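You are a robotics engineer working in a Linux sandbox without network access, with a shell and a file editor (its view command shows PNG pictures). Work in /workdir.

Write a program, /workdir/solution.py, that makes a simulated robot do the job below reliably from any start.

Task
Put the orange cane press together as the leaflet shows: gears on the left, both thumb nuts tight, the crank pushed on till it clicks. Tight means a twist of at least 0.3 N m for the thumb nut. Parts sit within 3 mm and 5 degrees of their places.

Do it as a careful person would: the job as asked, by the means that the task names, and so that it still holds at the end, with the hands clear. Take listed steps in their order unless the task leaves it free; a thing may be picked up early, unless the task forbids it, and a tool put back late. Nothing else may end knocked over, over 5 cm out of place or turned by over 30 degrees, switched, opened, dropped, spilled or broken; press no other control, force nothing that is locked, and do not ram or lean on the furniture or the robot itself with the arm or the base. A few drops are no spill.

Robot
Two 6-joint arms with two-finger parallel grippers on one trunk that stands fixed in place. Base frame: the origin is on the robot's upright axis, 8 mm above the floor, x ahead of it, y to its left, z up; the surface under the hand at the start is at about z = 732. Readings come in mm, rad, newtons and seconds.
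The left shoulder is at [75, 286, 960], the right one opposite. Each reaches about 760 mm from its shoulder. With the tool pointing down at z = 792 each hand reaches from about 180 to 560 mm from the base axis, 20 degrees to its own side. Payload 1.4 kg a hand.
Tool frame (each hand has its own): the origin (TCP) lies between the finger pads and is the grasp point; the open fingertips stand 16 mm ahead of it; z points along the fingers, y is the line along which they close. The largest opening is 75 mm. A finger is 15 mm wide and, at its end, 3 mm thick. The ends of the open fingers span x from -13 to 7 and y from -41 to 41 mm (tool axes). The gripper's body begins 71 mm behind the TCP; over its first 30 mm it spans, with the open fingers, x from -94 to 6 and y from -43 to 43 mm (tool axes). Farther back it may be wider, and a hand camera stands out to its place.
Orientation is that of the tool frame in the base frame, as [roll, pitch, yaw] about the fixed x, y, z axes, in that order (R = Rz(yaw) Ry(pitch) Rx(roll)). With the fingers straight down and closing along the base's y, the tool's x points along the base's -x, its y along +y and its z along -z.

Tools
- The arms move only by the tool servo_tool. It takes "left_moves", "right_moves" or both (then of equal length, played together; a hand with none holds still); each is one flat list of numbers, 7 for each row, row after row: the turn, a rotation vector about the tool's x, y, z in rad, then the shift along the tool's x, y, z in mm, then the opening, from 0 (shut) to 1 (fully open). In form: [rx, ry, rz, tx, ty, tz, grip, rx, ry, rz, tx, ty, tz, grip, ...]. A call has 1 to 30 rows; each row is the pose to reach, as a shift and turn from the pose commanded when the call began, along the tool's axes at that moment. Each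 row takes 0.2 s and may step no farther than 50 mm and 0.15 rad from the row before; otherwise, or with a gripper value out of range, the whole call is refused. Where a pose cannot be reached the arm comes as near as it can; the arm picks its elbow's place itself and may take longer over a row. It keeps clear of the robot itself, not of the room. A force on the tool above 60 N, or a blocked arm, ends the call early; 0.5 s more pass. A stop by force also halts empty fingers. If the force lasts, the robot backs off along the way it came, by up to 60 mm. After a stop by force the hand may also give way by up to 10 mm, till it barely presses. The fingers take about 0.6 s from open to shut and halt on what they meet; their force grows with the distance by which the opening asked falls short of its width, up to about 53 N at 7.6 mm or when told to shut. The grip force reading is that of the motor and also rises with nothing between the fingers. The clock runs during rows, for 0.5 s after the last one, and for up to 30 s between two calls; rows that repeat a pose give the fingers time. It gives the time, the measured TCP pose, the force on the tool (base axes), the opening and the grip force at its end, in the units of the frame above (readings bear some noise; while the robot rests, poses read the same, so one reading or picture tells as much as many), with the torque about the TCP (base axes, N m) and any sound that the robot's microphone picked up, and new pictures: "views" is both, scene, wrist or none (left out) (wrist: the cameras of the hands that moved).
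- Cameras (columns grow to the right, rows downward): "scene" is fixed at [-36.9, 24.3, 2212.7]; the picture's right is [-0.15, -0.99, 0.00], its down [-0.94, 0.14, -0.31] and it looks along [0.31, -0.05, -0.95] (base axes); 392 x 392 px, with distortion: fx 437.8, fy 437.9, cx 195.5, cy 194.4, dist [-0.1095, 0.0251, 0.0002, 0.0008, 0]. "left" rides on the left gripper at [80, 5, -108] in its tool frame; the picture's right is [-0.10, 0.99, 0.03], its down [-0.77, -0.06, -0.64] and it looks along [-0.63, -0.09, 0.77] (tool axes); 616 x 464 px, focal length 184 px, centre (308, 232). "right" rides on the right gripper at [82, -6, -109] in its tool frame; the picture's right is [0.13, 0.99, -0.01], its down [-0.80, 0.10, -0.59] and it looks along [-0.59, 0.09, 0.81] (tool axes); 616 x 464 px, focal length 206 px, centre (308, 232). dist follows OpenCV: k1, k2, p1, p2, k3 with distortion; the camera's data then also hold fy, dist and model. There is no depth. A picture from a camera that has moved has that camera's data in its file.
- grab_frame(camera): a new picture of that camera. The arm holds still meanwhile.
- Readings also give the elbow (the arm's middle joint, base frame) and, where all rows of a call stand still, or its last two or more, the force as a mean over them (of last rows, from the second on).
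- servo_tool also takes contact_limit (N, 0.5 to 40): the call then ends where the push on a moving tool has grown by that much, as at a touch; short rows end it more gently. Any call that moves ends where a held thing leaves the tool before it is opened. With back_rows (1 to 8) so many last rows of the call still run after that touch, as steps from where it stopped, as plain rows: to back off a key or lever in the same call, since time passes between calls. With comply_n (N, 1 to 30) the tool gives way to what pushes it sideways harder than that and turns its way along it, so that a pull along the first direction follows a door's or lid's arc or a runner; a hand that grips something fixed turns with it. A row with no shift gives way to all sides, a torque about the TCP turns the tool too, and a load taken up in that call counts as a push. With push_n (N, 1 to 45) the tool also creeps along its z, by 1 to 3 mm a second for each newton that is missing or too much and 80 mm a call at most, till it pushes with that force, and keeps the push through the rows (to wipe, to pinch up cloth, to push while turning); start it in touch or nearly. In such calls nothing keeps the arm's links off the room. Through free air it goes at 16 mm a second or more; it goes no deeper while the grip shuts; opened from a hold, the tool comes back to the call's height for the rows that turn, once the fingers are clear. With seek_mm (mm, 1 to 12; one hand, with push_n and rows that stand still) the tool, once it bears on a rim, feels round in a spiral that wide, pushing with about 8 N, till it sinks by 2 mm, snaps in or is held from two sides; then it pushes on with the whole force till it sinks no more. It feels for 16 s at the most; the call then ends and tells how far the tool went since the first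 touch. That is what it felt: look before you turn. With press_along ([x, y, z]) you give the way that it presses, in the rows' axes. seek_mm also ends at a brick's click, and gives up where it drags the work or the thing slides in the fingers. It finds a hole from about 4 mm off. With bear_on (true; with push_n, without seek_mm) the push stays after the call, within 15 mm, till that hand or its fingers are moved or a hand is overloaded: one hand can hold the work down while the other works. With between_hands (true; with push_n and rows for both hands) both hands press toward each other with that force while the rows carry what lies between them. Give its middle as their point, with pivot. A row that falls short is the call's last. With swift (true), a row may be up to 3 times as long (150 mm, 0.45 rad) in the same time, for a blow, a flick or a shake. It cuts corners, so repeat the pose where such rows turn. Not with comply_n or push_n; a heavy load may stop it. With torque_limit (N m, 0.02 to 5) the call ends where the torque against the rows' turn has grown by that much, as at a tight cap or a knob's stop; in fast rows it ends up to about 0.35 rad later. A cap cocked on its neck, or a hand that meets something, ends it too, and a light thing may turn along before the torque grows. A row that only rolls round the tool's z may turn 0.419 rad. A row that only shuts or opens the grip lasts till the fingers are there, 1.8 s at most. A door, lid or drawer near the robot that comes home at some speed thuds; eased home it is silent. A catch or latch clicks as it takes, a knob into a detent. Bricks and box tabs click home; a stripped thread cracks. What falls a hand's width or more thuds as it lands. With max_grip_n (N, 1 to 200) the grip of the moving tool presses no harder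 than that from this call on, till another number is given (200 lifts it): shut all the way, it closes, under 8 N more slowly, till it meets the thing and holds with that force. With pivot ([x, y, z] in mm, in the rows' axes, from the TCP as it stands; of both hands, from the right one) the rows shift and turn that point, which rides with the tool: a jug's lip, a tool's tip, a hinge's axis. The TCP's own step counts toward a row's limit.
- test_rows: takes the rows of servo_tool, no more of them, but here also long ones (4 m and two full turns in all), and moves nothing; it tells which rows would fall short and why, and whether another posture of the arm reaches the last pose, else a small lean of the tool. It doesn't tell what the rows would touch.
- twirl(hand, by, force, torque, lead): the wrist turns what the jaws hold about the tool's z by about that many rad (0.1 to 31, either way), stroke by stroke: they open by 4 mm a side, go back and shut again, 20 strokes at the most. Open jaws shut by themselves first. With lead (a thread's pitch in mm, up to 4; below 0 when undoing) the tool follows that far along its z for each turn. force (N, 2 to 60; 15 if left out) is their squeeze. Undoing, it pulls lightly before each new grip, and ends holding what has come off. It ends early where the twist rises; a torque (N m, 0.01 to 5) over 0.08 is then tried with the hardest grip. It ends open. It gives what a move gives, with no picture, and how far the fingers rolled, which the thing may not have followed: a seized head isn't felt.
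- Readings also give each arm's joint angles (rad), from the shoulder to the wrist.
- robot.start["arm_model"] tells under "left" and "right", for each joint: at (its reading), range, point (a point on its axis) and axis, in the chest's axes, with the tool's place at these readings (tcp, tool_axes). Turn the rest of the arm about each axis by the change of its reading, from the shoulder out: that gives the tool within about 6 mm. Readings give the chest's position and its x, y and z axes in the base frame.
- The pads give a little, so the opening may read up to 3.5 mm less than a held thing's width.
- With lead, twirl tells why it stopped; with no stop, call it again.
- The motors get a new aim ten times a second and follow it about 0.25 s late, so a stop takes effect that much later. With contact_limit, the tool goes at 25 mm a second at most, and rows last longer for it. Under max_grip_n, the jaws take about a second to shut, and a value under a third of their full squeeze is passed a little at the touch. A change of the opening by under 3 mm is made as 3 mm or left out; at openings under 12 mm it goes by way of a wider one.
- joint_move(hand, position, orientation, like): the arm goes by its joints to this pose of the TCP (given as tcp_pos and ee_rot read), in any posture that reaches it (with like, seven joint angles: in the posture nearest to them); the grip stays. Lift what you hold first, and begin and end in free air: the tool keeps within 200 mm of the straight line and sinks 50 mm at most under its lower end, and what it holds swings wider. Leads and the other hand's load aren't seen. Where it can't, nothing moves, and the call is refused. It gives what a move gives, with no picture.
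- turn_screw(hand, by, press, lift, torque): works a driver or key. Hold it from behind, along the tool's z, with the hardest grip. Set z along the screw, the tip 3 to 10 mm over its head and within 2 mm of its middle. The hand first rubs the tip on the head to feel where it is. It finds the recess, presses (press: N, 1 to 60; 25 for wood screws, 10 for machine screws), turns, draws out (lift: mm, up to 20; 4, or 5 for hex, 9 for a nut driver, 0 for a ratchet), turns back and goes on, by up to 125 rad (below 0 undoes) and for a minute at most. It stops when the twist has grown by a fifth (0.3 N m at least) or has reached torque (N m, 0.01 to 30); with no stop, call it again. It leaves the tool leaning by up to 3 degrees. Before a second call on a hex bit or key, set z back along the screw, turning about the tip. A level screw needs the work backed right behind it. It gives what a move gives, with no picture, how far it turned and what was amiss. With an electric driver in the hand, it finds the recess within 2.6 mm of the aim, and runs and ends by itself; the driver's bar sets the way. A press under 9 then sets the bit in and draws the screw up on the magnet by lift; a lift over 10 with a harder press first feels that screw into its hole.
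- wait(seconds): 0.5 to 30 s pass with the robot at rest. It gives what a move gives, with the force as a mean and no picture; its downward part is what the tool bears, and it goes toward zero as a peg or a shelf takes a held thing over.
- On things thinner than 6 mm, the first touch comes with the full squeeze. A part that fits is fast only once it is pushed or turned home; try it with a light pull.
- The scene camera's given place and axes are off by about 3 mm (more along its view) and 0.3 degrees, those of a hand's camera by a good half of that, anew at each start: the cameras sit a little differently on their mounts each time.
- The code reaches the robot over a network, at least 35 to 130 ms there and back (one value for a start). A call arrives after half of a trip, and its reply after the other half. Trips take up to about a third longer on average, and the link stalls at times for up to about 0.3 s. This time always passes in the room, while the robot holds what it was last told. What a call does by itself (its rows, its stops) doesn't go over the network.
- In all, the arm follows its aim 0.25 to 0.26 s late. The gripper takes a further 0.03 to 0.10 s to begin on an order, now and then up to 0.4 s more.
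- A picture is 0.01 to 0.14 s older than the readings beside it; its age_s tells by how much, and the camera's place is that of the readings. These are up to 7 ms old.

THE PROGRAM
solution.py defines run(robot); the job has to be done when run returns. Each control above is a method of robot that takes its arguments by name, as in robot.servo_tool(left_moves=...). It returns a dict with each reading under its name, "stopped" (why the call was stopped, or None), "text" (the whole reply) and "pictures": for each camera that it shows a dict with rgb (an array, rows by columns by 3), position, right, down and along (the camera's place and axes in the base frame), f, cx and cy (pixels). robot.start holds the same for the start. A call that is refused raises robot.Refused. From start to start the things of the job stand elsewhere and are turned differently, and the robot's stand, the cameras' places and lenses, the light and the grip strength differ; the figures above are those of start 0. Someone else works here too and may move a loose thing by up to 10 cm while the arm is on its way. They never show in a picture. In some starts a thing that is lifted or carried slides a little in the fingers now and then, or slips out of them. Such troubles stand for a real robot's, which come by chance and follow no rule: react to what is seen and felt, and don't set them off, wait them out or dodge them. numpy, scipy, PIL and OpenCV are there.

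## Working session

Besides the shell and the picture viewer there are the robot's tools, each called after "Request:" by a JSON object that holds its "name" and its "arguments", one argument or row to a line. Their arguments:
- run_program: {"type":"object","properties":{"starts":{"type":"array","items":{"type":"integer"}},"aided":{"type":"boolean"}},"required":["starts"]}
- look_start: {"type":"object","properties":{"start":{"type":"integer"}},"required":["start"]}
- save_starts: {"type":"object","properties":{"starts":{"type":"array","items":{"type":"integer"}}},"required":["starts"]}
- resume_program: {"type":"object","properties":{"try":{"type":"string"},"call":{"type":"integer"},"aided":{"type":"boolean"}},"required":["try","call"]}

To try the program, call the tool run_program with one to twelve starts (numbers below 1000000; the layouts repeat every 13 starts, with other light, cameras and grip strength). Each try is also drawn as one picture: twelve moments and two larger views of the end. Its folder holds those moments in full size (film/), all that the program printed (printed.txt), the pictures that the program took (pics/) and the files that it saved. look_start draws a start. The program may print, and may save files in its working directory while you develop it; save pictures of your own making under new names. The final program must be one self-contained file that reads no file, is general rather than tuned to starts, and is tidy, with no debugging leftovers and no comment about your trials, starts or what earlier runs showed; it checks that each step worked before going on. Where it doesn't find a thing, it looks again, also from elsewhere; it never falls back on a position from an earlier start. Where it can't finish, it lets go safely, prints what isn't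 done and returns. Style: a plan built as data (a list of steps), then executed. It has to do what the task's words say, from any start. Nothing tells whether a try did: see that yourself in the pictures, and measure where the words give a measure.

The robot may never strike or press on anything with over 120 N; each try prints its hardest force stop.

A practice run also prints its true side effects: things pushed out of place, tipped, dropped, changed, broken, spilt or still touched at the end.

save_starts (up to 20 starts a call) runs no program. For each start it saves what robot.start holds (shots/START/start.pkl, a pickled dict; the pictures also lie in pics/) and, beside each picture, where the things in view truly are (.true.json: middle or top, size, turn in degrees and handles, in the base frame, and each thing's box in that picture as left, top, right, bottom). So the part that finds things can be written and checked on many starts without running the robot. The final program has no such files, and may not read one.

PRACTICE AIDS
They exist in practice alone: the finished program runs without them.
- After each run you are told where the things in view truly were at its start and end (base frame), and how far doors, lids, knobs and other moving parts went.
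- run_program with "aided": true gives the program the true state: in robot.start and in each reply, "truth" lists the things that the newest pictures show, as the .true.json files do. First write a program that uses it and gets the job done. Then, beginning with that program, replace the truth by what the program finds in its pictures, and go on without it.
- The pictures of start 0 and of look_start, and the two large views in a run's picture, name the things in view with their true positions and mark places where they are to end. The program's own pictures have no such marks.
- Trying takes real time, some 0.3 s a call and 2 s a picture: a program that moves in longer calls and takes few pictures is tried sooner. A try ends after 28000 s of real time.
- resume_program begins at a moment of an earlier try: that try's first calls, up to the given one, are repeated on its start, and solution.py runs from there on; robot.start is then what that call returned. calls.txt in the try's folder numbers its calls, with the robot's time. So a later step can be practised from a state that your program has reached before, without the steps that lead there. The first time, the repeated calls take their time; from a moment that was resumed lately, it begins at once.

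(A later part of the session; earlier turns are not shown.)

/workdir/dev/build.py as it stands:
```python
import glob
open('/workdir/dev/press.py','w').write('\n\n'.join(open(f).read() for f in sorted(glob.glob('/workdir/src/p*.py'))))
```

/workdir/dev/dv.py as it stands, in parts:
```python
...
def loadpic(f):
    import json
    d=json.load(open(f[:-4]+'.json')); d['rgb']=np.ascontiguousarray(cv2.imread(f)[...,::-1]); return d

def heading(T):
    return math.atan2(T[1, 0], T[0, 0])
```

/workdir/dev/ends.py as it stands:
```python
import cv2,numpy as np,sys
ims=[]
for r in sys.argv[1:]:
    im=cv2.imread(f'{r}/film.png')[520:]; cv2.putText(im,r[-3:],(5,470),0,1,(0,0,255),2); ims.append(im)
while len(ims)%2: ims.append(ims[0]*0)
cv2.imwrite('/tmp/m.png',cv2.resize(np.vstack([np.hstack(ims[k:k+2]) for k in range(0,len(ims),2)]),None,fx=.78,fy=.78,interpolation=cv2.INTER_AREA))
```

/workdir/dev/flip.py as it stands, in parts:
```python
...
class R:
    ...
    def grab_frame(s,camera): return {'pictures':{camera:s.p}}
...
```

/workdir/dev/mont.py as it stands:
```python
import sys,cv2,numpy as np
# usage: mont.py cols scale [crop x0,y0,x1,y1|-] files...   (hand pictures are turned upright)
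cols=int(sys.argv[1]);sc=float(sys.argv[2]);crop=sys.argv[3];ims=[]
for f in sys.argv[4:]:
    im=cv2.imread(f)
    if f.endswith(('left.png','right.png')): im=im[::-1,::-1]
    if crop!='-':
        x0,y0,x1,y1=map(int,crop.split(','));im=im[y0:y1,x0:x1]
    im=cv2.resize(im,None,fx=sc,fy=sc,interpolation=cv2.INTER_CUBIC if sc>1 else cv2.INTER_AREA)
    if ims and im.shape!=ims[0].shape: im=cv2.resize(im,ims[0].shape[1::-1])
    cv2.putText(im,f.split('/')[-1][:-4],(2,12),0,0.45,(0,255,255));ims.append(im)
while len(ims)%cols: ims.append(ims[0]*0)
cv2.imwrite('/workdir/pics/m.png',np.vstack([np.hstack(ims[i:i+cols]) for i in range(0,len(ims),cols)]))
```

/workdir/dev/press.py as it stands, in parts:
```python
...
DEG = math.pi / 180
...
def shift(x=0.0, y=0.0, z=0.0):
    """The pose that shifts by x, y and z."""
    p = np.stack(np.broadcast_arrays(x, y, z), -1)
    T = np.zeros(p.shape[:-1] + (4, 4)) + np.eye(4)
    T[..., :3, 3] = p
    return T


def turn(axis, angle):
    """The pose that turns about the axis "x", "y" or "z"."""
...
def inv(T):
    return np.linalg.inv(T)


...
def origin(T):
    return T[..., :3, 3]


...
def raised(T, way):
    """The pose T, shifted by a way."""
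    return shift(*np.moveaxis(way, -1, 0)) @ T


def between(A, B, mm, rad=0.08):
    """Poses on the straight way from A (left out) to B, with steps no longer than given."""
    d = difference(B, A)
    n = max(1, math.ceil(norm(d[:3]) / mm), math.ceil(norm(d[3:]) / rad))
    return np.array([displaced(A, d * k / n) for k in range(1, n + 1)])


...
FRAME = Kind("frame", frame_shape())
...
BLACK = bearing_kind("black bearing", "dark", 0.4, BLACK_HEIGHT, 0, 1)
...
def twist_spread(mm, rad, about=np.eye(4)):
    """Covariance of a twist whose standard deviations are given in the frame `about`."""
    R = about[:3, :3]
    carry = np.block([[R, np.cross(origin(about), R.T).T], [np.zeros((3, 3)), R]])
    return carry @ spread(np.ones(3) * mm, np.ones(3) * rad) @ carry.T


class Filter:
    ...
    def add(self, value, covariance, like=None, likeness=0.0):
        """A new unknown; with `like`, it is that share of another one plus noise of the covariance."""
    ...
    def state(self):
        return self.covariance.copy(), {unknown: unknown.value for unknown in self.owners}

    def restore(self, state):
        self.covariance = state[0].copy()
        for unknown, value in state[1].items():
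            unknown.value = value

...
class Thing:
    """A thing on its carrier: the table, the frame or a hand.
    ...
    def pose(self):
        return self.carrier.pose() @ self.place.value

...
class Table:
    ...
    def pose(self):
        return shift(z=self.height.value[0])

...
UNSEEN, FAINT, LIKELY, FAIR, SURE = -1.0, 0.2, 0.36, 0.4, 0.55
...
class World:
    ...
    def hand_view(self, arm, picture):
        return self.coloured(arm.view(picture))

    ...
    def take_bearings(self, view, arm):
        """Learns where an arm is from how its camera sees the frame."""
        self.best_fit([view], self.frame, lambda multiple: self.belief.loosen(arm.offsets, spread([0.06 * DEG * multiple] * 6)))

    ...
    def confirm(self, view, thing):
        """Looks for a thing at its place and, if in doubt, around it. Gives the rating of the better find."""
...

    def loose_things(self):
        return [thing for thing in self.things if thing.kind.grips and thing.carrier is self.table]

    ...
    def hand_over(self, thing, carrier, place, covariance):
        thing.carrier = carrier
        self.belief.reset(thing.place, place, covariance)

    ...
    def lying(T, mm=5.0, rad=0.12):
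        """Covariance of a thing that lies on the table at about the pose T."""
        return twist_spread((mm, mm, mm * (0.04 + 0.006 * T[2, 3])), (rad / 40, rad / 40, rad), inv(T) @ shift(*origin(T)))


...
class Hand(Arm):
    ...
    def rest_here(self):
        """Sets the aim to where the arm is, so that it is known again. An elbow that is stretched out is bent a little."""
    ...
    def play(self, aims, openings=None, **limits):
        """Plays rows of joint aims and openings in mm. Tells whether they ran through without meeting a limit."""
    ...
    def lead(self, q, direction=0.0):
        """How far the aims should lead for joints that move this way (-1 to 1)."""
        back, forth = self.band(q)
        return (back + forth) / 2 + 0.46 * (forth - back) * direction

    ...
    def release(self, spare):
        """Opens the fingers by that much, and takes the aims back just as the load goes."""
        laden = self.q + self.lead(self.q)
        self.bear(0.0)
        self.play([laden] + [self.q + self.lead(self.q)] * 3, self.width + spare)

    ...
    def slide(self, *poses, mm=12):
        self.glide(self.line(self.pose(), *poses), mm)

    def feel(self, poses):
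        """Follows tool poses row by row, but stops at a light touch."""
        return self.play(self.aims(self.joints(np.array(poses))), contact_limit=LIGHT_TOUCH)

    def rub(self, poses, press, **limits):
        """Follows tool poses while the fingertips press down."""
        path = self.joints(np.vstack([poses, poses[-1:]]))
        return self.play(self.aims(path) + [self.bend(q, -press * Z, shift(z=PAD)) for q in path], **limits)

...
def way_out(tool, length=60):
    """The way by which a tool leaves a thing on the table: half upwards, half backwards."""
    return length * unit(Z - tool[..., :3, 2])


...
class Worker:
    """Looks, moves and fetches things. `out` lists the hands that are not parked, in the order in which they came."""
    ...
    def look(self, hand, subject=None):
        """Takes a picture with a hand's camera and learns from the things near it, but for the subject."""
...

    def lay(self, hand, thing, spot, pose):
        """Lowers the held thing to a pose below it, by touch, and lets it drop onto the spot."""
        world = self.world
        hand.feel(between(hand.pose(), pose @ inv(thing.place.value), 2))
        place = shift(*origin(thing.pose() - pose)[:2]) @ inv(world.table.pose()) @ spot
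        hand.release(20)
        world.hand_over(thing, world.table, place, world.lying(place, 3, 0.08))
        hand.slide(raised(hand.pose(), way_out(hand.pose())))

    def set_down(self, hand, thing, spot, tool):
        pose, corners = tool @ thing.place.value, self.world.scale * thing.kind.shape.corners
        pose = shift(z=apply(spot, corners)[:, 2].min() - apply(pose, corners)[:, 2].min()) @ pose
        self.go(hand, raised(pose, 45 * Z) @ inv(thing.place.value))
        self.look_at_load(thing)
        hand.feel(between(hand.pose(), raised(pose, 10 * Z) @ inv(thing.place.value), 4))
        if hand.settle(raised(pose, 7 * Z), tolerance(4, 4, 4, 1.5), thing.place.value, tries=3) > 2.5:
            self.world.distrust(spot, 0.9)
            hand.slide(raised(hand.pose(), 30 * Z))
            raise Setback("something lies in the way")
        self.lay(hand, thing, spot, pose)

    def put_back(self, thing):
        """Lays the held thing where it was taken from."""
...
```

View /workdir/pics/m.png

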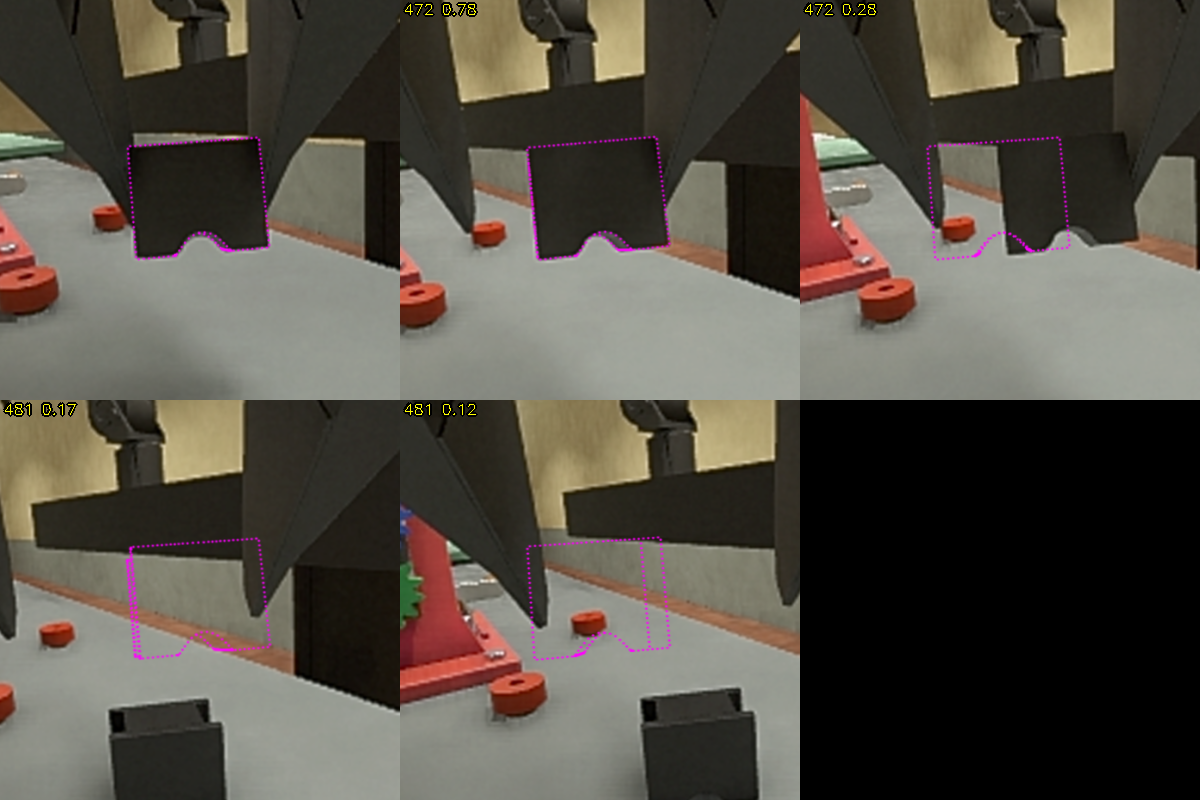

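```bash
cd /workdir && diff -rq src dev/src_078; sed -n 20,60p src/p5_filter.py && python3 - <<'EOF'
p='src/p9_work.py'; s=open(p).read()
old=s[s.index('    def lay(self'):s.index('    def set_down(self')]
new='''    def lay(self, hand, thing, spot, pose):
        """Lowers the held thing to a pose below it, by touch, and lets it drop onto the spot.

        If it comes up again, wedged on a finger, it is pressed off against the table.
        """
        world = self.world
        hand.feel(between(hand.pose(), pose @ inv(thing.place.value), 2))
        place = shift(*origin(thing.pose() - pose)[:2]) @ inv(world.table.pose()) @ spot
        tool, on_fingers = hand.pose(), shift(y=(-10, 10)) @ thing.place.value
        hand.release(20)
        world.hand_over(thing, world.table, place, world.lying(place, 3, 0.08))
        hand.slide(raised(tool, way_out(tool)))
        for press in (5, 7, 9):
            if not world.hangs_on(self.look(hand, thing), hand, thing, on_fingers):
                break
            print(f"the {thing.kind.name} hangs on a finger")
            hand.slide(raised(tool, 12 * Z))
            hand.feel(between(hand.pose(), tool, 2))
            hand.rub([tool] * 4, press)
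            hand.slide(raised(tool, way_out(tool)))

'''
open(p,'w').write(s.replace(old,new))
p='src/p6_world.py'; s=open(p).read()
new='''    def hangs_on(self, view, arm, thing, places):
        """Whether a view shows a thing at one of these places on a hand. Nothing is learnt from it."""
        state, carrier, thing.carrier = self.belief.state(), thing.carrier, arm
        rating = self.locate([view], thing, places, lambda _: twist_spread(1.5, 0.05))
        self.belief.restore(state)
        thing.carrier = carrier
        return rating >= (FAIR + SURE) / 2

    def loose_things(self):'''
open(p,'w').write(s.replace('    def loose_things(self):',new))
EOF
python3 dev/build.py; diff dev/press.py dev/solution_078.py
cat > dev/probe553.py <<'EOF'
from dv import *
class P:
    def __init__(s,r):
        s.r=r; s.Refused=r.Refused; s.start=dict(r.start,pictures={c:r.grab_frame(camera=c)['pictures'][c] for c in ('left','right','scene')})
    def __getattr__(s,n):
        def f(**k):
            o=getattr(s.r,n)(**k)
            t=[x for x in o.get('truth') or () if 'black' in x['name']]
            print(n,o.get('stopped'),o.get('left_tcp_pos'),o.get('left_gripper_width'),o.get('left_wrist_force'),[(x['centre'],x['yaw'],x['tilt']) for x in t] if o.get('pictures') else '',[l for l in o['text'].split('\n') if 'heard' in l])
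            return o
        return f
def run(robot):
    w=Worker(P(robot)); W=w.world; b=w.belief; L=w.hands[0]; q=L.q
    T=shift(403,-167,0)@turn('z',-4*DEG); W.frame=Thing(FRAME,W.table,b.add(T,W.lying(T))); W.things.append(W.frame)
    L.width=36.4; v=W.hand_view(L,loadpic('/workdir/runs/080_start553/pics/461_left.png')); W.take_bearings(v,L)
    t=Thing(BLACK,L,b.add(np.eye(4),twist_spread(1,.1))); W.things.append(t)
    cands=[inv(g) for g,x,c in BLACK.grips if x==40 and 10<math.acos((L.pose()@inv(g))[2,2])/DEG<28]
    print(W.locate([v],t,cands,lambda p:twist_spread(3,.08)),W.scale)
    L.q=q; L.rest_here(); L.play([q+L.lead(q)]*2)
    def first(p): L.width=36.4; del L.feel
    L.feel=first
    loc=W.locate
    def locate(*a): r=loc(*a); print('rating',r); return r
    W.locate=locate
    p=t.pose(); w.lay(L,t,shift(*origin(p)[:2],W.table.pose()[2,3])@turn('z',heading(p)),p)
    print(t.carrier is W.table,origin(t.pose()),W.confirm(w.look(L,t),t),origin(t.pose()))
EOF
printf "import sys; sys.path.insert(0,'/workdir/dev')\nfrom probe553 import run\n" > solution.py
```

```text
    R = about[:3, :3]
    carry = np.block([[R, np.cross(origin(about), R.T).T], [np.zeros((3, 3)), R]])
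    return carry @ spread(np.ones(3) * mm, np.ones(3) * rad) @ carry.T


class Filter:
    """A Kalman filter over a changing set of unknowns."""

    def __init__(self):
        self.owners = []
        self.covariance = np.zeros((0, 0))

    def rows(self, unknown):
        return np.array([owner is unknown for owner in self.owners])

    def add(self, value, covariance, like=None, likeness=0.0):
        """A new unknown; with `like`, it is that share of another one plus noise of the covariance."""
        unknown = Unknown(value)
        grow = np.eye(len(self.owners) + unknown.size, len(self.owners))
        if like is not None:
            grow[len(self.owners):, self.rows(like)] = likeness * np.eye(unknown.size)
        self.covariance = grow @ self.covariance @ grow.T
        self.owners += [unknown] * unknown.size
        self.loosen(unknown, covariance)
        return unknown

    def remove(self, unknown):
        kept = ~self.rows(unknown)
        self.covariance = self.covariance[np.ix_(kept, kept)]
        self.owners = [owner for owner in self.owners if owner is not unknown]

    def loosen(self, unknown, covariance):
        rows = self.rows(unknown)
        self.covariance[np.ix_(rows, rows)] += covariance

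    def reset(self, unknown, value, covariance):
        rows = self.rows(unknown)
        unknown.value = value
        self.covariance[rows] = self.covariance[:, rows] = 0
        self.loosen(unknown, covariance)

1259,1266d1258
<     def hangs_on(self, view, arm, thing, places):
<         """Whether a view shows a thing at one of these places on a hand. Nothing is learnt from it."""
<         state, carrier, thing.carrier = self.belief.state(), thing.carrier, arm
<         rating = self.locate([view], thing, places, lambda _: twist_spread(1.5, 0.05))
<         self.belief.restore(state)
<         thing.carrier = carrier
<         return rating >= (FAIR + SURE) / 2
< 
2062,2065c2054
<         """Lowers the held thing to a pose below it, by touch, and lets it drop onto the spot.
< 
<         If it comes up again, wedged on a finger, it is pressed off against the table.
<         """
---
>         """Lowers the held thing to a pose below it, by touch, and lets it drop onto the spot."""
2069d2057
<         tool, on_fingers = hand.pose(), shift(y=(-10, 10)) @ thing.place.value
2072,2080c2060
<         hand.slide(raised(tool, way_out(tool)))
<         for press in (5, 7, 9):
<             if not world.hangs_on(self.look(hand, thing), hand, thing, on_fingers):
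<                 break
<             print(f"the {thing.kind.name} hangs on a finger")
<             hand.slide(raised(tool, 12 * Z))
<             hand.feel(between(hand.pose(), tool, 2))
<             hand.rub([tool] * 4, press)
<             hand.slide(raised(tool, way_out(tool)))
---
>         hand.slide(raised(hand.pose(), way_out(hand.pose())))
```

Request:
{"name": "resume_program", "arguments": {
  "try": "080_start553",
  "call": 417,
  "aided": true
}}

```text
start 553: the program ran to its end; ended at 1065 s after 14 calls; force stops 0; side effects: none; picture: runs/083_start553/film.png
truly, at the start (base frame, mm): juice pan middle [386.0, 97.0, 745.0], turned -14.0 degrees; brass bearing middle [310.0, -176.0, 745.0], turned 24.0 degrees; brass bearing middle [455.0, 50.0, 745.0], turned 164.0 degrees; white bearing middle [281.0, 274.0, 756.0], turned -137.0 degrees; white bearing middle [309.0, -282.0, 756.0], turned 104.0 degrees; black bearing middle [521.0, 228.0, 750.0], turned 9.0 degrees; black bearing middle [375.0, 289.0, 750.0], turned -45.0 degrees; green gear roller middle [457.0, -378.0, 768.0], turned 23.0 degrees; blue gear roller middle [523.0, -362.0, 768.0], turned 24.0 degrees; top plate middle [558.0, -79.0, 748.0], turned -85.0 degrees; thumb nut middle [358.0, -18.0, 742.0], turned 153.0 degrees; thumb nut middle [272.0, -123.0, 742.0], turned -135.0 degrees; press crank middle [320.0, -399.0, 745.0], turned 171.0 degrees; roller rest middle [490.0, -370.0, 744.0], turned -65.0 degrees
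truly, at the end (base frame, mm): juice pan middle [403.0, -167.0, 757.0], turned -95.0 degrees; brass bearing middle [406.0, -113.0, 787.0], turned 86.0 degrees; white bearing middle [399.0, -221.0, 819.0], turned -94.0 degrees; white bearing middle [406.0, -113.0, 819.0], turned 86.0 degrees; black bearing middle [328.0, 97.0, 750.0], turned -118.0 degrees; black bearing middle [375.0, 289.0, 750.0], turned -45.0 degrees; green gear roller middle [404.0, -160.0, 797.0], turned 176.0 degrees; blue gear roller middle [402.0, -172.0, 840.0], turned 176.0 degrees; top plate middle [558.0, -79.0, 748.0], turned -85.0 degrees; thumb nut middle [358.0, -18.0, 742.0], turned 153.0 degrees; thumb nut middle [272.0, -123.0, 742.0], turned -135.0 degrees; press crank middle [320.0, -399.0, 745.0], turned 171.0 degrees
0.8164982119755988 0.9557605458534342
joint_move None [330.0, 78.3, 761.4] 56.4 [-0.8, 0.5, 0.4]  []
servo_tool None [330.0, 78.3, 761.4] 56.4 [-0.2, 0.6, 0.0]  []
servo_tool None [330.0, 78.3, 761.4] 56.4 [-0.3, 0.5, -0.2]  []
servo_tool None [342.1, 98.7, 816.7] 56.4 [-0.6, -0.2, -2.3]  []
grab_frame None None None None [([331.0, 106.0, 808.0], -120.0, 19), ([375.0, 289.0, 750.0], -45.0, 0)] []
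rating 0.7557734196931922
the black bearing hangs on a finger
servo_tool None [327.6, 81.0, 770.7] 56.4 [0.9, 0.6, 0.6]  []
servo_tool None [333.9, 77.7, 762.1] 56.4 [-2.2, 0.3, 0.7]  []
servo_tool None [329.1, 84.0, 757.3] 56.4 [-1.1, -0.5, 0.9]  []
servo_tool None [341.1, 98.8, 815.6] 56.4 [-0.5, -0.6, -1.4]  []
grab_frame None None None None [([328.0, 97.0, 750.0], -118.0, 0), ([375.0, 289.0, 750.0], -45.0, 0)] []
rating 0.09449537536218401
grab_frame None None None None [([328.0, 97.0, 750.0], -118.0, 0), ([375.0, 289.0, 750.0], -45.0, 0)] []
True [318.37  83.61 727.49] 0.8170440043322914 [317.69  88.88 730.75]
```

```bash
cd /workdir && cp dev/solution_078.py solution.py
```

```text
(no output)
```

```bash
cd /workdir && cp dev/press.py dev/solution_084.py && cp -r src dev/src_084 && cp dev/press.py solution.py && python3 -c "
import ast;ast.parse(open('solution.py').read())" && (python3 -m pyflakes solution.py 2>/dev/null; grep -n "open(\|^import\|^from" solution.py)
```

```text
8:import contextlib
9:import functools
10:import itertools
11:import math
12:import re
13:from dataclasses import dataclass
15:import cv2
16:import numpy as np
17:from scipy.sparse.csgraph import dijkstra
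18:from scipy.spatial import ConvexHull
19:from scipy.spatial.transform import Rotation
```

Request:
{"name": "run_program", "arguments": {
  "starts": [556,557,558,559,560,566]
}}

```text
start 556: the program ran to its end; ended at 2191 s after 1063 calls; force stops 0; side effects: none; picture: runs/084_start556/film.png
truly, at the start (base frame, mm): juice pan middle [362.0, 50.0, 760.0], turned -130.0 degrees; brass bearing middle [346.0, -97.0, 759.0], turned -71.0 degrees; brass bearing middle [450.0, -324.0, 759.0], turned -16.0 degrees; white bearing middle [479.0, 38.0, 771.0], turned -81.0 degrees; white bearing middle [529.0, 335.0, 771.0], turned 131.0 degrees; black bearing middle [331.0, 247.0, 765.0], turned 82.0 degrees; black bearing middle [428.0, 323.0, 765.0], turned 17.0 degrees; green gear roller middle [561.0, -361.0, 783.0], turned -111.0 degrees; blue gear roller middle [627.0, -389.0, 783.0], turned -102.0 degrees; top plate middle [421.0, -423.0, 763.0], turned 15.0 degrees; thumb nut middle [571.0, 39.0, 757.0], turned -25.0 degrees; thumb nut middle [381.0, 170.0, 757.0], turned -74.0 degrees; press crank middle [651.0, 202.0, 760.0], turned 1.0 degrees; roller rest middle [594.0, -375.0, 759.0], turned -101.0 degrees; press leaflet middle [789.0, -262.0, 882.0], turned -85.0 degrees
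truly, at the end (base frame, mm): juice pan middle [501.0, -140.0, 772.0], turned -81.0 degrees; brass bearing middle [506.0, -195.0, 803.0], turned -84.0 degrees; brass bearing middle [495.0, -85.0, 803.0], turned -84.0 degrees; white bearing middle [495.0, -85.0, 835.0], turned -84.0 degrees; white bearing middle [507.0, -195.0, 835.0], turned -84.0 degrees; black bearing middle [495.0, -86.0, 874.0], turned 96.0 degrees; black bearing middle [507.0, -195.0, 874.0], turned -84.0 degrees; green gear roller middle [500.0, -132.0, 813.0], turned -174.0 degrees; blue gear roller middle [501.0, -146.0, 857.0], turned 6.0 degrees; top plate middle [502.0, -140.0, 905.0], turned 96.0 degrees; thumb nut middle [467.0, -89.0, 906.0], turned 66.0 degrees; thumb nut middle [534.0, -192.0, 906.0], turned -65.0 degrees; press crank middle [514.0, -258.0, 821.0], turned 175.0 degrees
left brass bearing: the brass bearing is not where it was
right white bearing: the left arm stopped short: stopped in row 16 (left hand): the held thing left the tool; the commanded pose is now the measured one
left black bearing: the right arm stopped short: stopped in row 8 (right hand): the held thing left the tool; the commanded pose is now the measured one
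crank: the right arm stopped short: stopped in row 5 (right hand): the held thing left the tool; the commanded pose is now the measured one
The press is put together.

start 557: the program ran to its end; ended at 2006 s after 990 calls; force stops 0; side effects: none; picture: runs/084_start557/film.png
truly, at the start (base frame, mm): juice pan middle [393.0, 209.0, 756.0], turned 131.0 degrees; brass bearing middle [387.0, -149.0, 755.0], turned 133.0 degrees; brass bearing middle [341.0, -75.0, 755.0], turned -46.0 degrees; white bearing middle [311.0, 384.0, 768.0], turned -151.0 degrees; white bearing middle [496.0, 243.0, 768.0], turned -91.0 degrees; black bearing middle [324.0, 108.0, 761.0], turned 124.0 degrees; black bearing middle [327.0, 320.0, 761.0], turned -104.0 degrees; green gear roller middle [525.0, -228.0, 777.0], turned -89.0 degrees; blue gear roller middle [601.0, -201.0, 777.0], turned -142.0 degrees; top plate middle [648.0, 114.0, 759.0], turned -113.0 degrees; thumb nut middle [605.0, 341.0, 753.0], turned 28.0 degrees; thumb nut middle [316.0, -24.0, 753.0], turned -99.0 degrees; press crank middle [376.0, -234.0, 756.0], turned 173.0 degrees; roller rest middle [561.0, -211.0, 753.0], turned -55.0 degrees; press leaflet middle [843.0, -285.0, 877.0], turned -81.0 degrees
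truly, at the end (base frame, mm): juice pan middle [471.0, -20.0, 769.0], turned 95.0 degrees; brass bearing middle [466.0, 38.0, 802.0], turned 97.0 degrees; brass bearing middle [480.0, -80.0, 802.0], turned 97.0 degrees; white bearing middle [480.0, -79.0, 837.0], turned 96.0 degrees; white bearing middle [466.0, 38.0, 837.0], turned -83.0 degrees; black bearing middle [466.0, 38.0, 878.0], turned 97.0 degrees; black bearing middle [480.0, -80.0, 878.0], turned 97.0 degrees; green gear roller middle [471.0, -14.0, 813.0], turned -173.0 degrees; blue gear roller middle [474.0, -27.0, 861.0], turned 7.0 degrees; top plate middle [473.0, -21.0, 912.0], turned -84.0 degrees; thumb nut middle [509.0, -76.0, 914.0], turned -173.0 degrees; thumb nut middle [436.0, 35.0, 914.0], turned 124.0 degrees; press crank middle [488.0, -148.0, 822.0], turned -174.0 degrees
left brass bearing: the left arm stopped short: stopped in row 12 (left hand): the held thing left the tool; the commanded pose is now the measured one
blue gear roller: the blue gear roller did not go in
The press is put together.

start 558: the program ran to its end; ended at 2183 s after 1087 calls; force stops 0; side effects: none; picture: runs/084_start558/film.png
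truly, at the start (base frame, mm): juice pan middle [290.0, -346.0, 743.0], turned 78.0 degrees; brass bearing middle [306.0, -183.0, 742.0], turned 15.0 degrees; brass bearing middle [491.0, 55.0, 742.0], turned 93.0 degrees; white bearing middle [314.0, 219.0, 754.0], turned -26.0 degrees; white bearing middle [540.0, -80.0, 754.0], turned 25.0 degrees; black bearing middle [448.0, 204.0, 748.0], turned 130.0 degrees; black bearing middle [393.0, 249.0, 748.0], turned 15.0 degrees; green gear roller middle [530.0, -293.0, 764.0], turned -93.0 degrees; blue gear roller middle [600.0, -310.0, 764.0], turned -97.0 degrees; top plate middle [709.0, -6.0, 746.0], turned 166.0 degrees; thumb nut middle [320.0, -47.0, 739.0], turned -32.0 degrees; thumb nut middle [534.0, 302.0, 739.0], turned 135.0 degrees; press crank middle [351.0, 99.0, 743.0], turned -165.0 degrees
truly, at the end (base frame, mm): juice pan middle [439.0, -100.0, 755.0], turned -93.0 degrees; brass bearing middle [441.0, -41.0, 789.0], turned -93.0 degrees; brass bearing middle [435.0, -159.0, 789.0], turned 87.0 degrees; white bearing middle [435.0, -160.0, 824.0], turned -93.0 degrees; white bearing middle [441.0, -40.0, 824.0], turned 87.0 degrees; black bearing middle [441.0, -41.0, 865.0], turned 87.0 degrees; green gear roller middle [439.0, -92.0, 800.0], turned 177.0 degrees; blue gear roller middle [438.0, -106.0, 847.0], turned -3.0 degrees; top plate middle [437.0, -101.0, 899.0], turned 87.0 degrees; thumb nut middle [411.0, -39.0, 900.0], turned -60.0 degrees; thumb nut middle [464.0, -161.0, 900.0], turned -69.0 degrees; press crank middle [431.0, -228.0, 808.0], turned 176.0 degrees
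top plate: the top plate did not go in
left thumb nut: the left arm stopped short: stopped in row 24 (left hand): the held thing left the tool; the commanded pose is now the measured one
crank: the right arm stopped short: stopped in row 21 (right hand): the held thing left the tool; the commanded pose is now the measured one
The press is put together.

start 559: the program ran to its end; ended at 1844 s after 852 calls; force stops 0; side effects: none; picture: runs/084_start559/film.png
truly, at the start (base frame, mm): juice pan middle [320.0, -429.0, 743.0], turned 139.0 degrees; brass bearing middle [380.0, 180.0, 742.0], turned 132.0 degrees; brass bearing middle [427.0, 296.0, 742.0], turned -20.0 degrees; white bearing middle [366.0, 323.0, 754.0], turned -145.0 degrees; white bearing middle [362.0, -39.0, 754.0], turned 85.0 degrees; black bearing middle [561.0, 227.0, 748.0], turned 171.0 degrees; black bearing middle [480.0, -15.0, 748.0], turned 160.0 degrees; green gear roller middle [488.0, -415.0, 764.0], turned -178.0 degrees; blue gear roller middle [561.0, -435.0, 764.0], turned 180.0 degrees; top plate middle [637.0, -24.0, 746.0], turned 148.0 degrees; thumb nut middle [347.0, -132.0, 740.0], turned -89.0 degrees; thumb nut middle [291.0, -102.0, 740.0], turned 36.0 degrees; press crank middle [333.0, 48.0, 743.0], turned 126.0 degrees
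truly, at the end (base frame, mm): juice pan middle [457.0, -156.0, 755.0], turned -91.0 degrees; brass bearing middle [458.0, -99.0, 787.0], turned 88.0 degrees; brass bearing middle [454.0, -210.0, 787.0], turned 89.0 degrees; white bearing middle [454.0, -210.0, 819.0], turned 88.0 degrees; white bearing middle [458.0, -99.0, 819.0], turned 88.0 degrees; black bearing middle [454.0, -210.0, 858.0], turned -92.0 degrees; black bearing middle [458.0, -99.0, 858.0], turned -92.0 degrees; green gear roller middle [456.0, -147.0, 797.0], turned 178.0 degrees; blue gear roller middle [456.0, -160.0, 841.0], turned -2.0 degrees; top plate middle [457.0, -153.0, 890.0], turned 88.0 degrees; thumb nut middle [430.0, -98.0, 891.0], turned 155.0 degrees; thumb nut middle [482.0, -211.0, 891.0], turned 92.0 degrees; press crank middle [452.0, -275.0, 805.0], turned 166.0 degrees
juice pan: the juice pan did not sit right
right brass bearing: the brass bearing is not where it was
The press is put together.

start 560: the program ran to its end; ended at 2240 s after 1070 calls; force stops 0; side effects: none; picture: runs/084_start560/film.png
truly, at the start (base frame, mm): juice pan middle [687.0, -39.0, 761.0], turned 59.0 degrees; brass bearing middle [438.0, -263.0, 760.0], turned 131.0 degrees; brass bearing middle [354.0, -107.0, 760.0], turned 117.0 degrees; white bearing middle [315.0, -192.0, 772.0], turned -103.0 degrees; white bearing middle [444.0, 3.0, 772.0], turned 156.0 degrees; black bearing middle [418.0, 110.0, 766.0], turned 58.0 degrees; black bearing middle [520.0, 134.0, 766.0], turned 23.0 degrees; green gear roller middle [510.0, -335.0, 783.0], turned -98.0 degrees; blue gear roller middle [585.0, -341.0, 783.0], turned -116.0 degrees; top plate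 middle [377.0, -363.0, 764.0], turned -143.0 degrees; thumb nut middle [426.0, 183.0, 758.0], turned 3.0 degrees; thumb nut middle [585.0, 121.0, 758.0], turned 59.0 degrees; press crank middle [326.0, 65.0, 761.0], turned 160.0 degrees; roller rest middle [547.0, -338.0, 759.0], turned -84.0 degrees; press leaflet middle [838.0, -381.0, 882.0], turned -70.0 degrees
truly, at the end (base frame, mm): juice pan middle [473.0, -135.0, 772.0], turned 94.0 degrees; brass bearing middle [471.0, -80.0, 804.0], turned 94.0 degrees; brass bearing middle [478.0, -191.0, 804.0], turned 94.0 degrees; white bearing middle [478.0, -192.0, 837.0], turned 94.0 degrees; white bearing middle [471.0, -80.0, 837.0], turned 94.0 degrees; black bearing middle [471.0, -80.0, 875.0], turned -86.0 degrees; black bearing middle [478.0, -192.0, 875.0], turned -86.0 degrees; green gear roller middle [473.0, -131.0, 814.0], turned -176.0 degrees; blue gear roller middle [475.0, -141.0, 859.0], turned 4.0 degrees; top plate middle [474.0, -137.0, 907.0], turned 94.0 degrees; thumb nut middle [506.0, -190.0, 908.0], turned 119.0 degrees; thumb nut middle [443.0, -83.0, 908.0], turned -171.0 degrees; press crank middle [484.0, -255.0, 822.0], turned 4.0 degrees
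juice pan: the juice pan did not sit right
juice pan: the juice pan did not sit right
left brass bearing: the right arm stopped short: stopped in row 8 (right hand): the held thing left the tool; the commanded pose is now the measured one
right white bearing: the right arm stopped short: stopped in row 10 (right hand): the held thing left the tool; the commanded pose is now the measured one
right thumb nut: the nut did not go down tight
The press is put together.

start 566: the program ran to its end; ended at 1649 s after 750 calls; force stops 0; side effects: none; picture: runs/084_start566/film.png
truly, at the start (base frame, mm): juice pan middle [386.0, 97.0, 745.0], turned -14.0 degrees; brass bearing middle [310.0, -176.0, 745.0], turned 24.0 degrees; brass bearing middle [455.0, 50.0, 745.0], turned 164.0 degrees; white bearing middle [281.0, 274.0, 756.0], turned -137.0 degrees; white bearing middle [309.0, -282.0, 756.0], turned 104.0 degrees; black bearing middle [521.0, 228.0, 750.0], turned 9.0 degrees; black bearing middle [375.0, 289.0, 750.0], turned -45.0 degrees; green gear roller middle [457.0, -378.0, 768.0], turned 23.0 degrees; blue gear roller middle [523.0, -362.0, 768.0], turned 24.0 degrees; top plate middle [558.0, -79.0, 748.0], turned -85.0 degrees; thumb nut middle [358.0, -18.0, 742.0], turned 153.0 degrees; thumb nut middle [272.0, -123.0, 742.0], turned -135.0 degrees; press crank middle [320.0, -399.0, 745.0], turned 171.0 degrees
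truly, at the end (base frame, mm): juice pan middle [402.0, -166.0, 757.0], turned -94.0 degrees; brass bearing middle [406.0, -114.0, 787.0], turned 86.0 degrees; brass bearing middle [398.0, -221.0, 787.0], turned 86.0 degrees; white bearing middle [398.0, -221.0, 819.0], turned -94.0 degrees; white bearing middle [406.0, -113.0, 819.0], turned 86.0 degrees; black bearing middle [406.0, -113.0, 857.0], turned -94.0 degrees; black bearing middle [398.0, -222.0, 857.0], turned -94.0 degrees; green gear roller middle [402.0, -160.0, 797.0], turned 176.0 degrees; blue gear roller middle [402.0, -173.0, 841.0], turned -4.0 degrees; top plate middle [403.0, -166.0, 887.0], turned -94.0 degrees; thumb nut middle [425.0, -223.0, 889.0], turned -1.0 degrees; thumb nut middle [379.0, -111.0, 889.0], turned 135.0 degrees; press crank middle [395.0, -284.0, 805.0], turned -3.0 degrees
The press is put together.
```

```bash
cd /workdir && python3 dev/ends.py runs/084_*; sed -n 1,40p dev/fin.py
```

```text
"final offsets of the parts by truth, in the frame's axes, against the mean of the bearings"
from dv import *
for d in sorted(x for a in sys.argv[1:] for x in glob.glob(f'/workdir/runs/{a}*')):
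    try: L,A=pickle.load(open(d+'/L.pkl','rb'))
    except: continue
    last={}
    for l in L:
        g={}
        for x in l[3].get('truth') or (): g.setdefault(x['name'],[]).append(x)
        for k,v in g.items():
            if len(v)>=len(last.get(k,())): last[k]=v
    if 'top plate' not in last or last['top plate'][0]['centre'][2]<850: continue
    B=np.array([x['centre'] for k in last if 'bearing' in k for x in last[k]]); c=B.mean(0); u=np.linalg.svd((B-c)[:,:2])[2][0]; u*=np.sign(u[1]); R=np.array([[u[1],-u[0]],u]); yaw=math.atan2(-u[0],u[1])/DEG
    s=last['blue gear roller'][0]['size'][2]/187.5
    f=lambda k,o=0:' '.join(str((R@(x['centre']-c)[:2]-(0,o*s)).round(1)) for x in last[k])
    p=last['juice pan'][0]
    print(d[-12:],'pan',f('juice pan'),round((p['yaw']-yaw+45)%90-45),p['tilt'],'green',f('green gear roller',7.75),'blue',f('blue gear roller',-6),'plate',f('top plate'),'nuts',(R@(np.mean([x['centre'] for x in last['thumb nut']],0)-c)[:2]).round(1))
```

View /tmp/m.png

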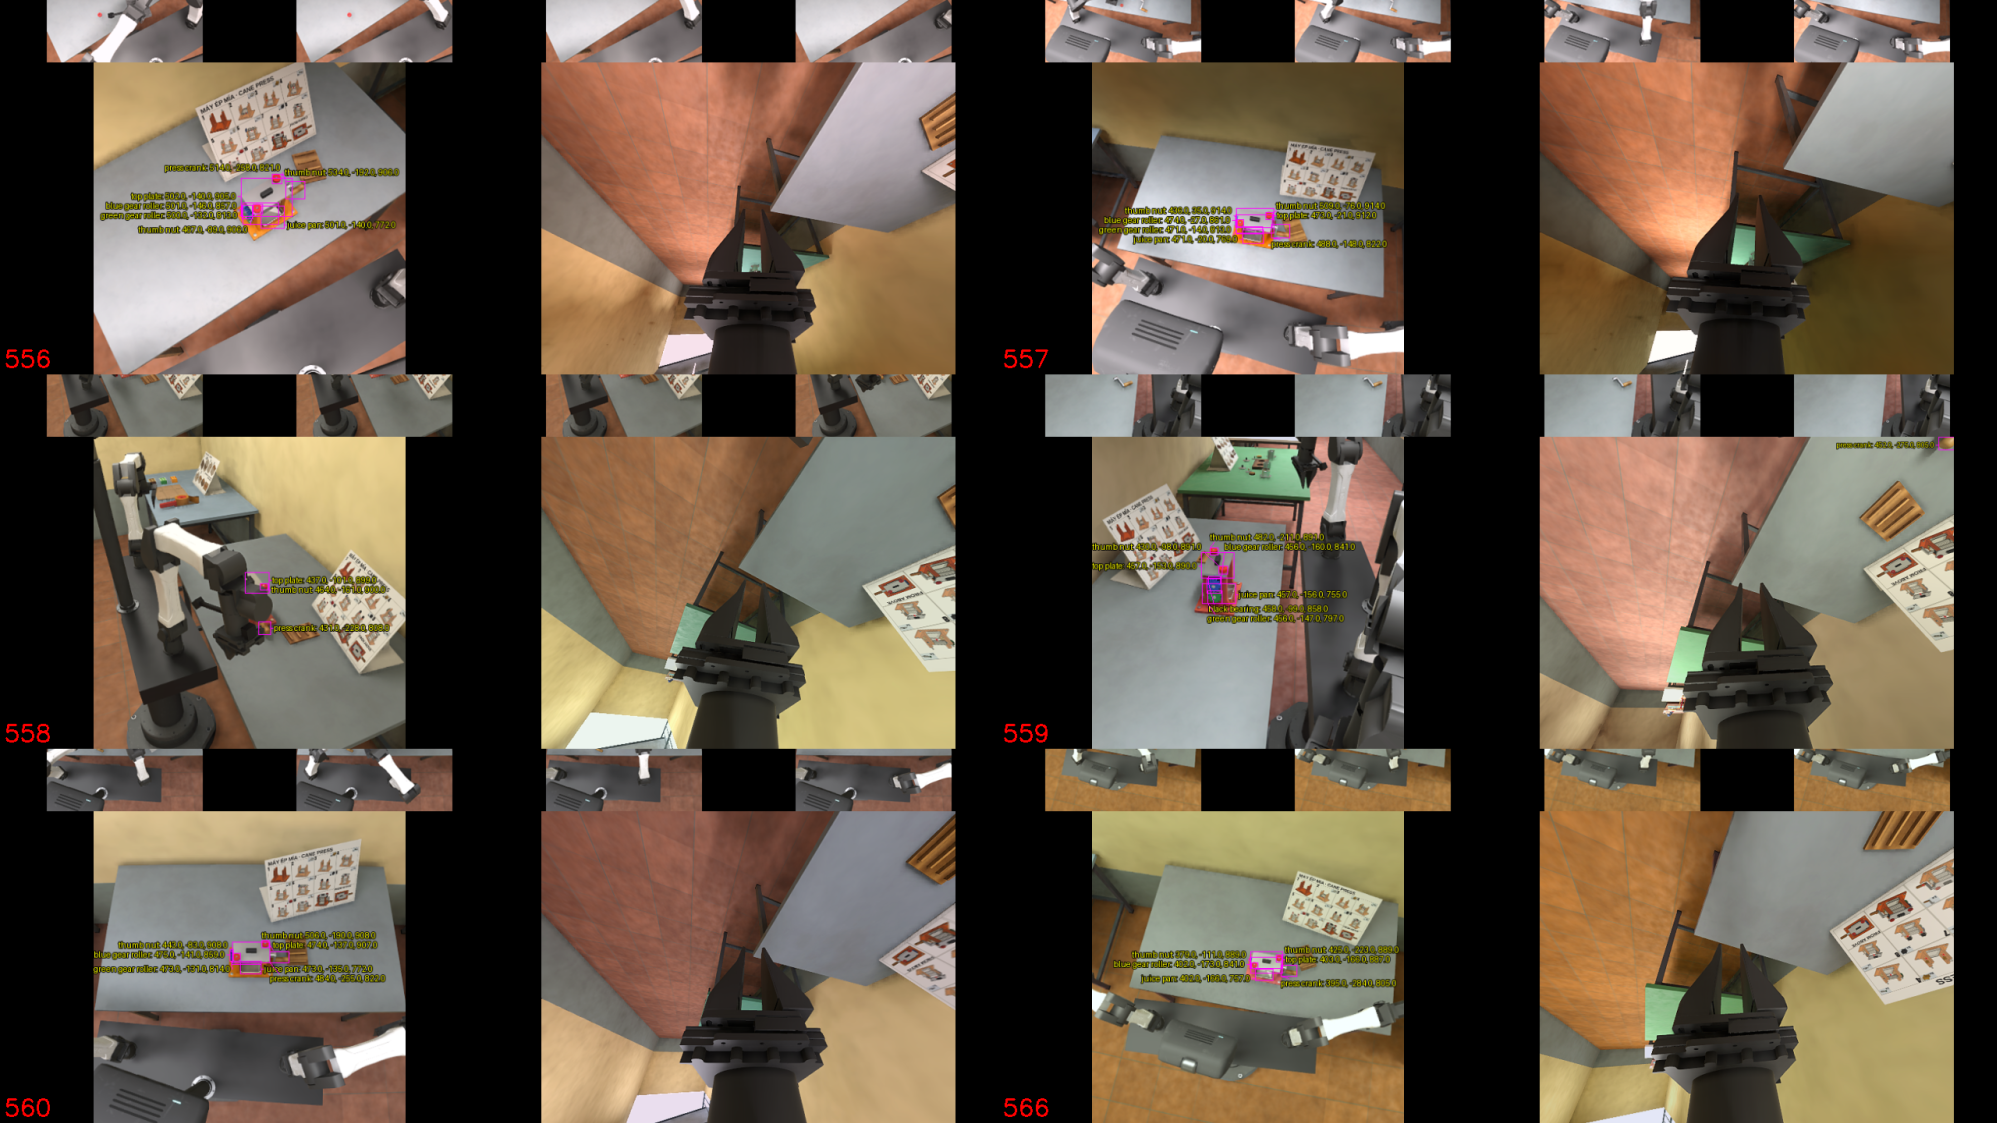

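```bash
cd /workdir && sed -n 112,124p src/p2_shapes.py; grep -n ROLLER_PLAY src/*.py; cd runs/084_start558/pics; python3 /workdir/dev/mont.py 3 1 - $(ls *.png | sort -n | tail -6)
```

```text
# Sizes of the press at scale 1. Its x points away from the robot and its y to the gears' side.
PLAIN = ("steel", "fluted")
EDGE_SLACK = {"green": 1.2, "blue": 1.2, "fluted": 0.4}
BASE_TOP, SLOT_FOOT, POST_TOP, STUD_TOP = 12, 46.5, 150, 175.3
CHEEK_Y, STUD_X = 58, 29
BRASS_HEIGHT, WHITE_HEIGHT, BLACK_HEIGHT = 22, 46.2, 33.8
GREEN_AXIS = SLOT_FOOT + BRASS_HEIGHT
BLUE_AXIS = GREEN_AXIS + WHITE_HEIGHT
GREEN_END, BLUE_END, ROLLER_PLAY = 72, 99, 5
PLATE_THICKNESS, NUT_HEIGHT, NUT_WIDTH, HUB_LENGTH = 8, 17, 29, 20
THREAD_LENGTH, THREAD_PITCH = 8.4, 1.25
REST_AXIS, REST_SPACING, PAN_EDGE = 32.5, 36.5, 55
src/p2_shapes.py:121:GREEN_END, BLUE_END, ROLLER_PLAY = 72, 99, 5
src/p9_work.py:323:            if left_after(force, 0) < innermost + 0.6 * ROLLER_PLAY:
```

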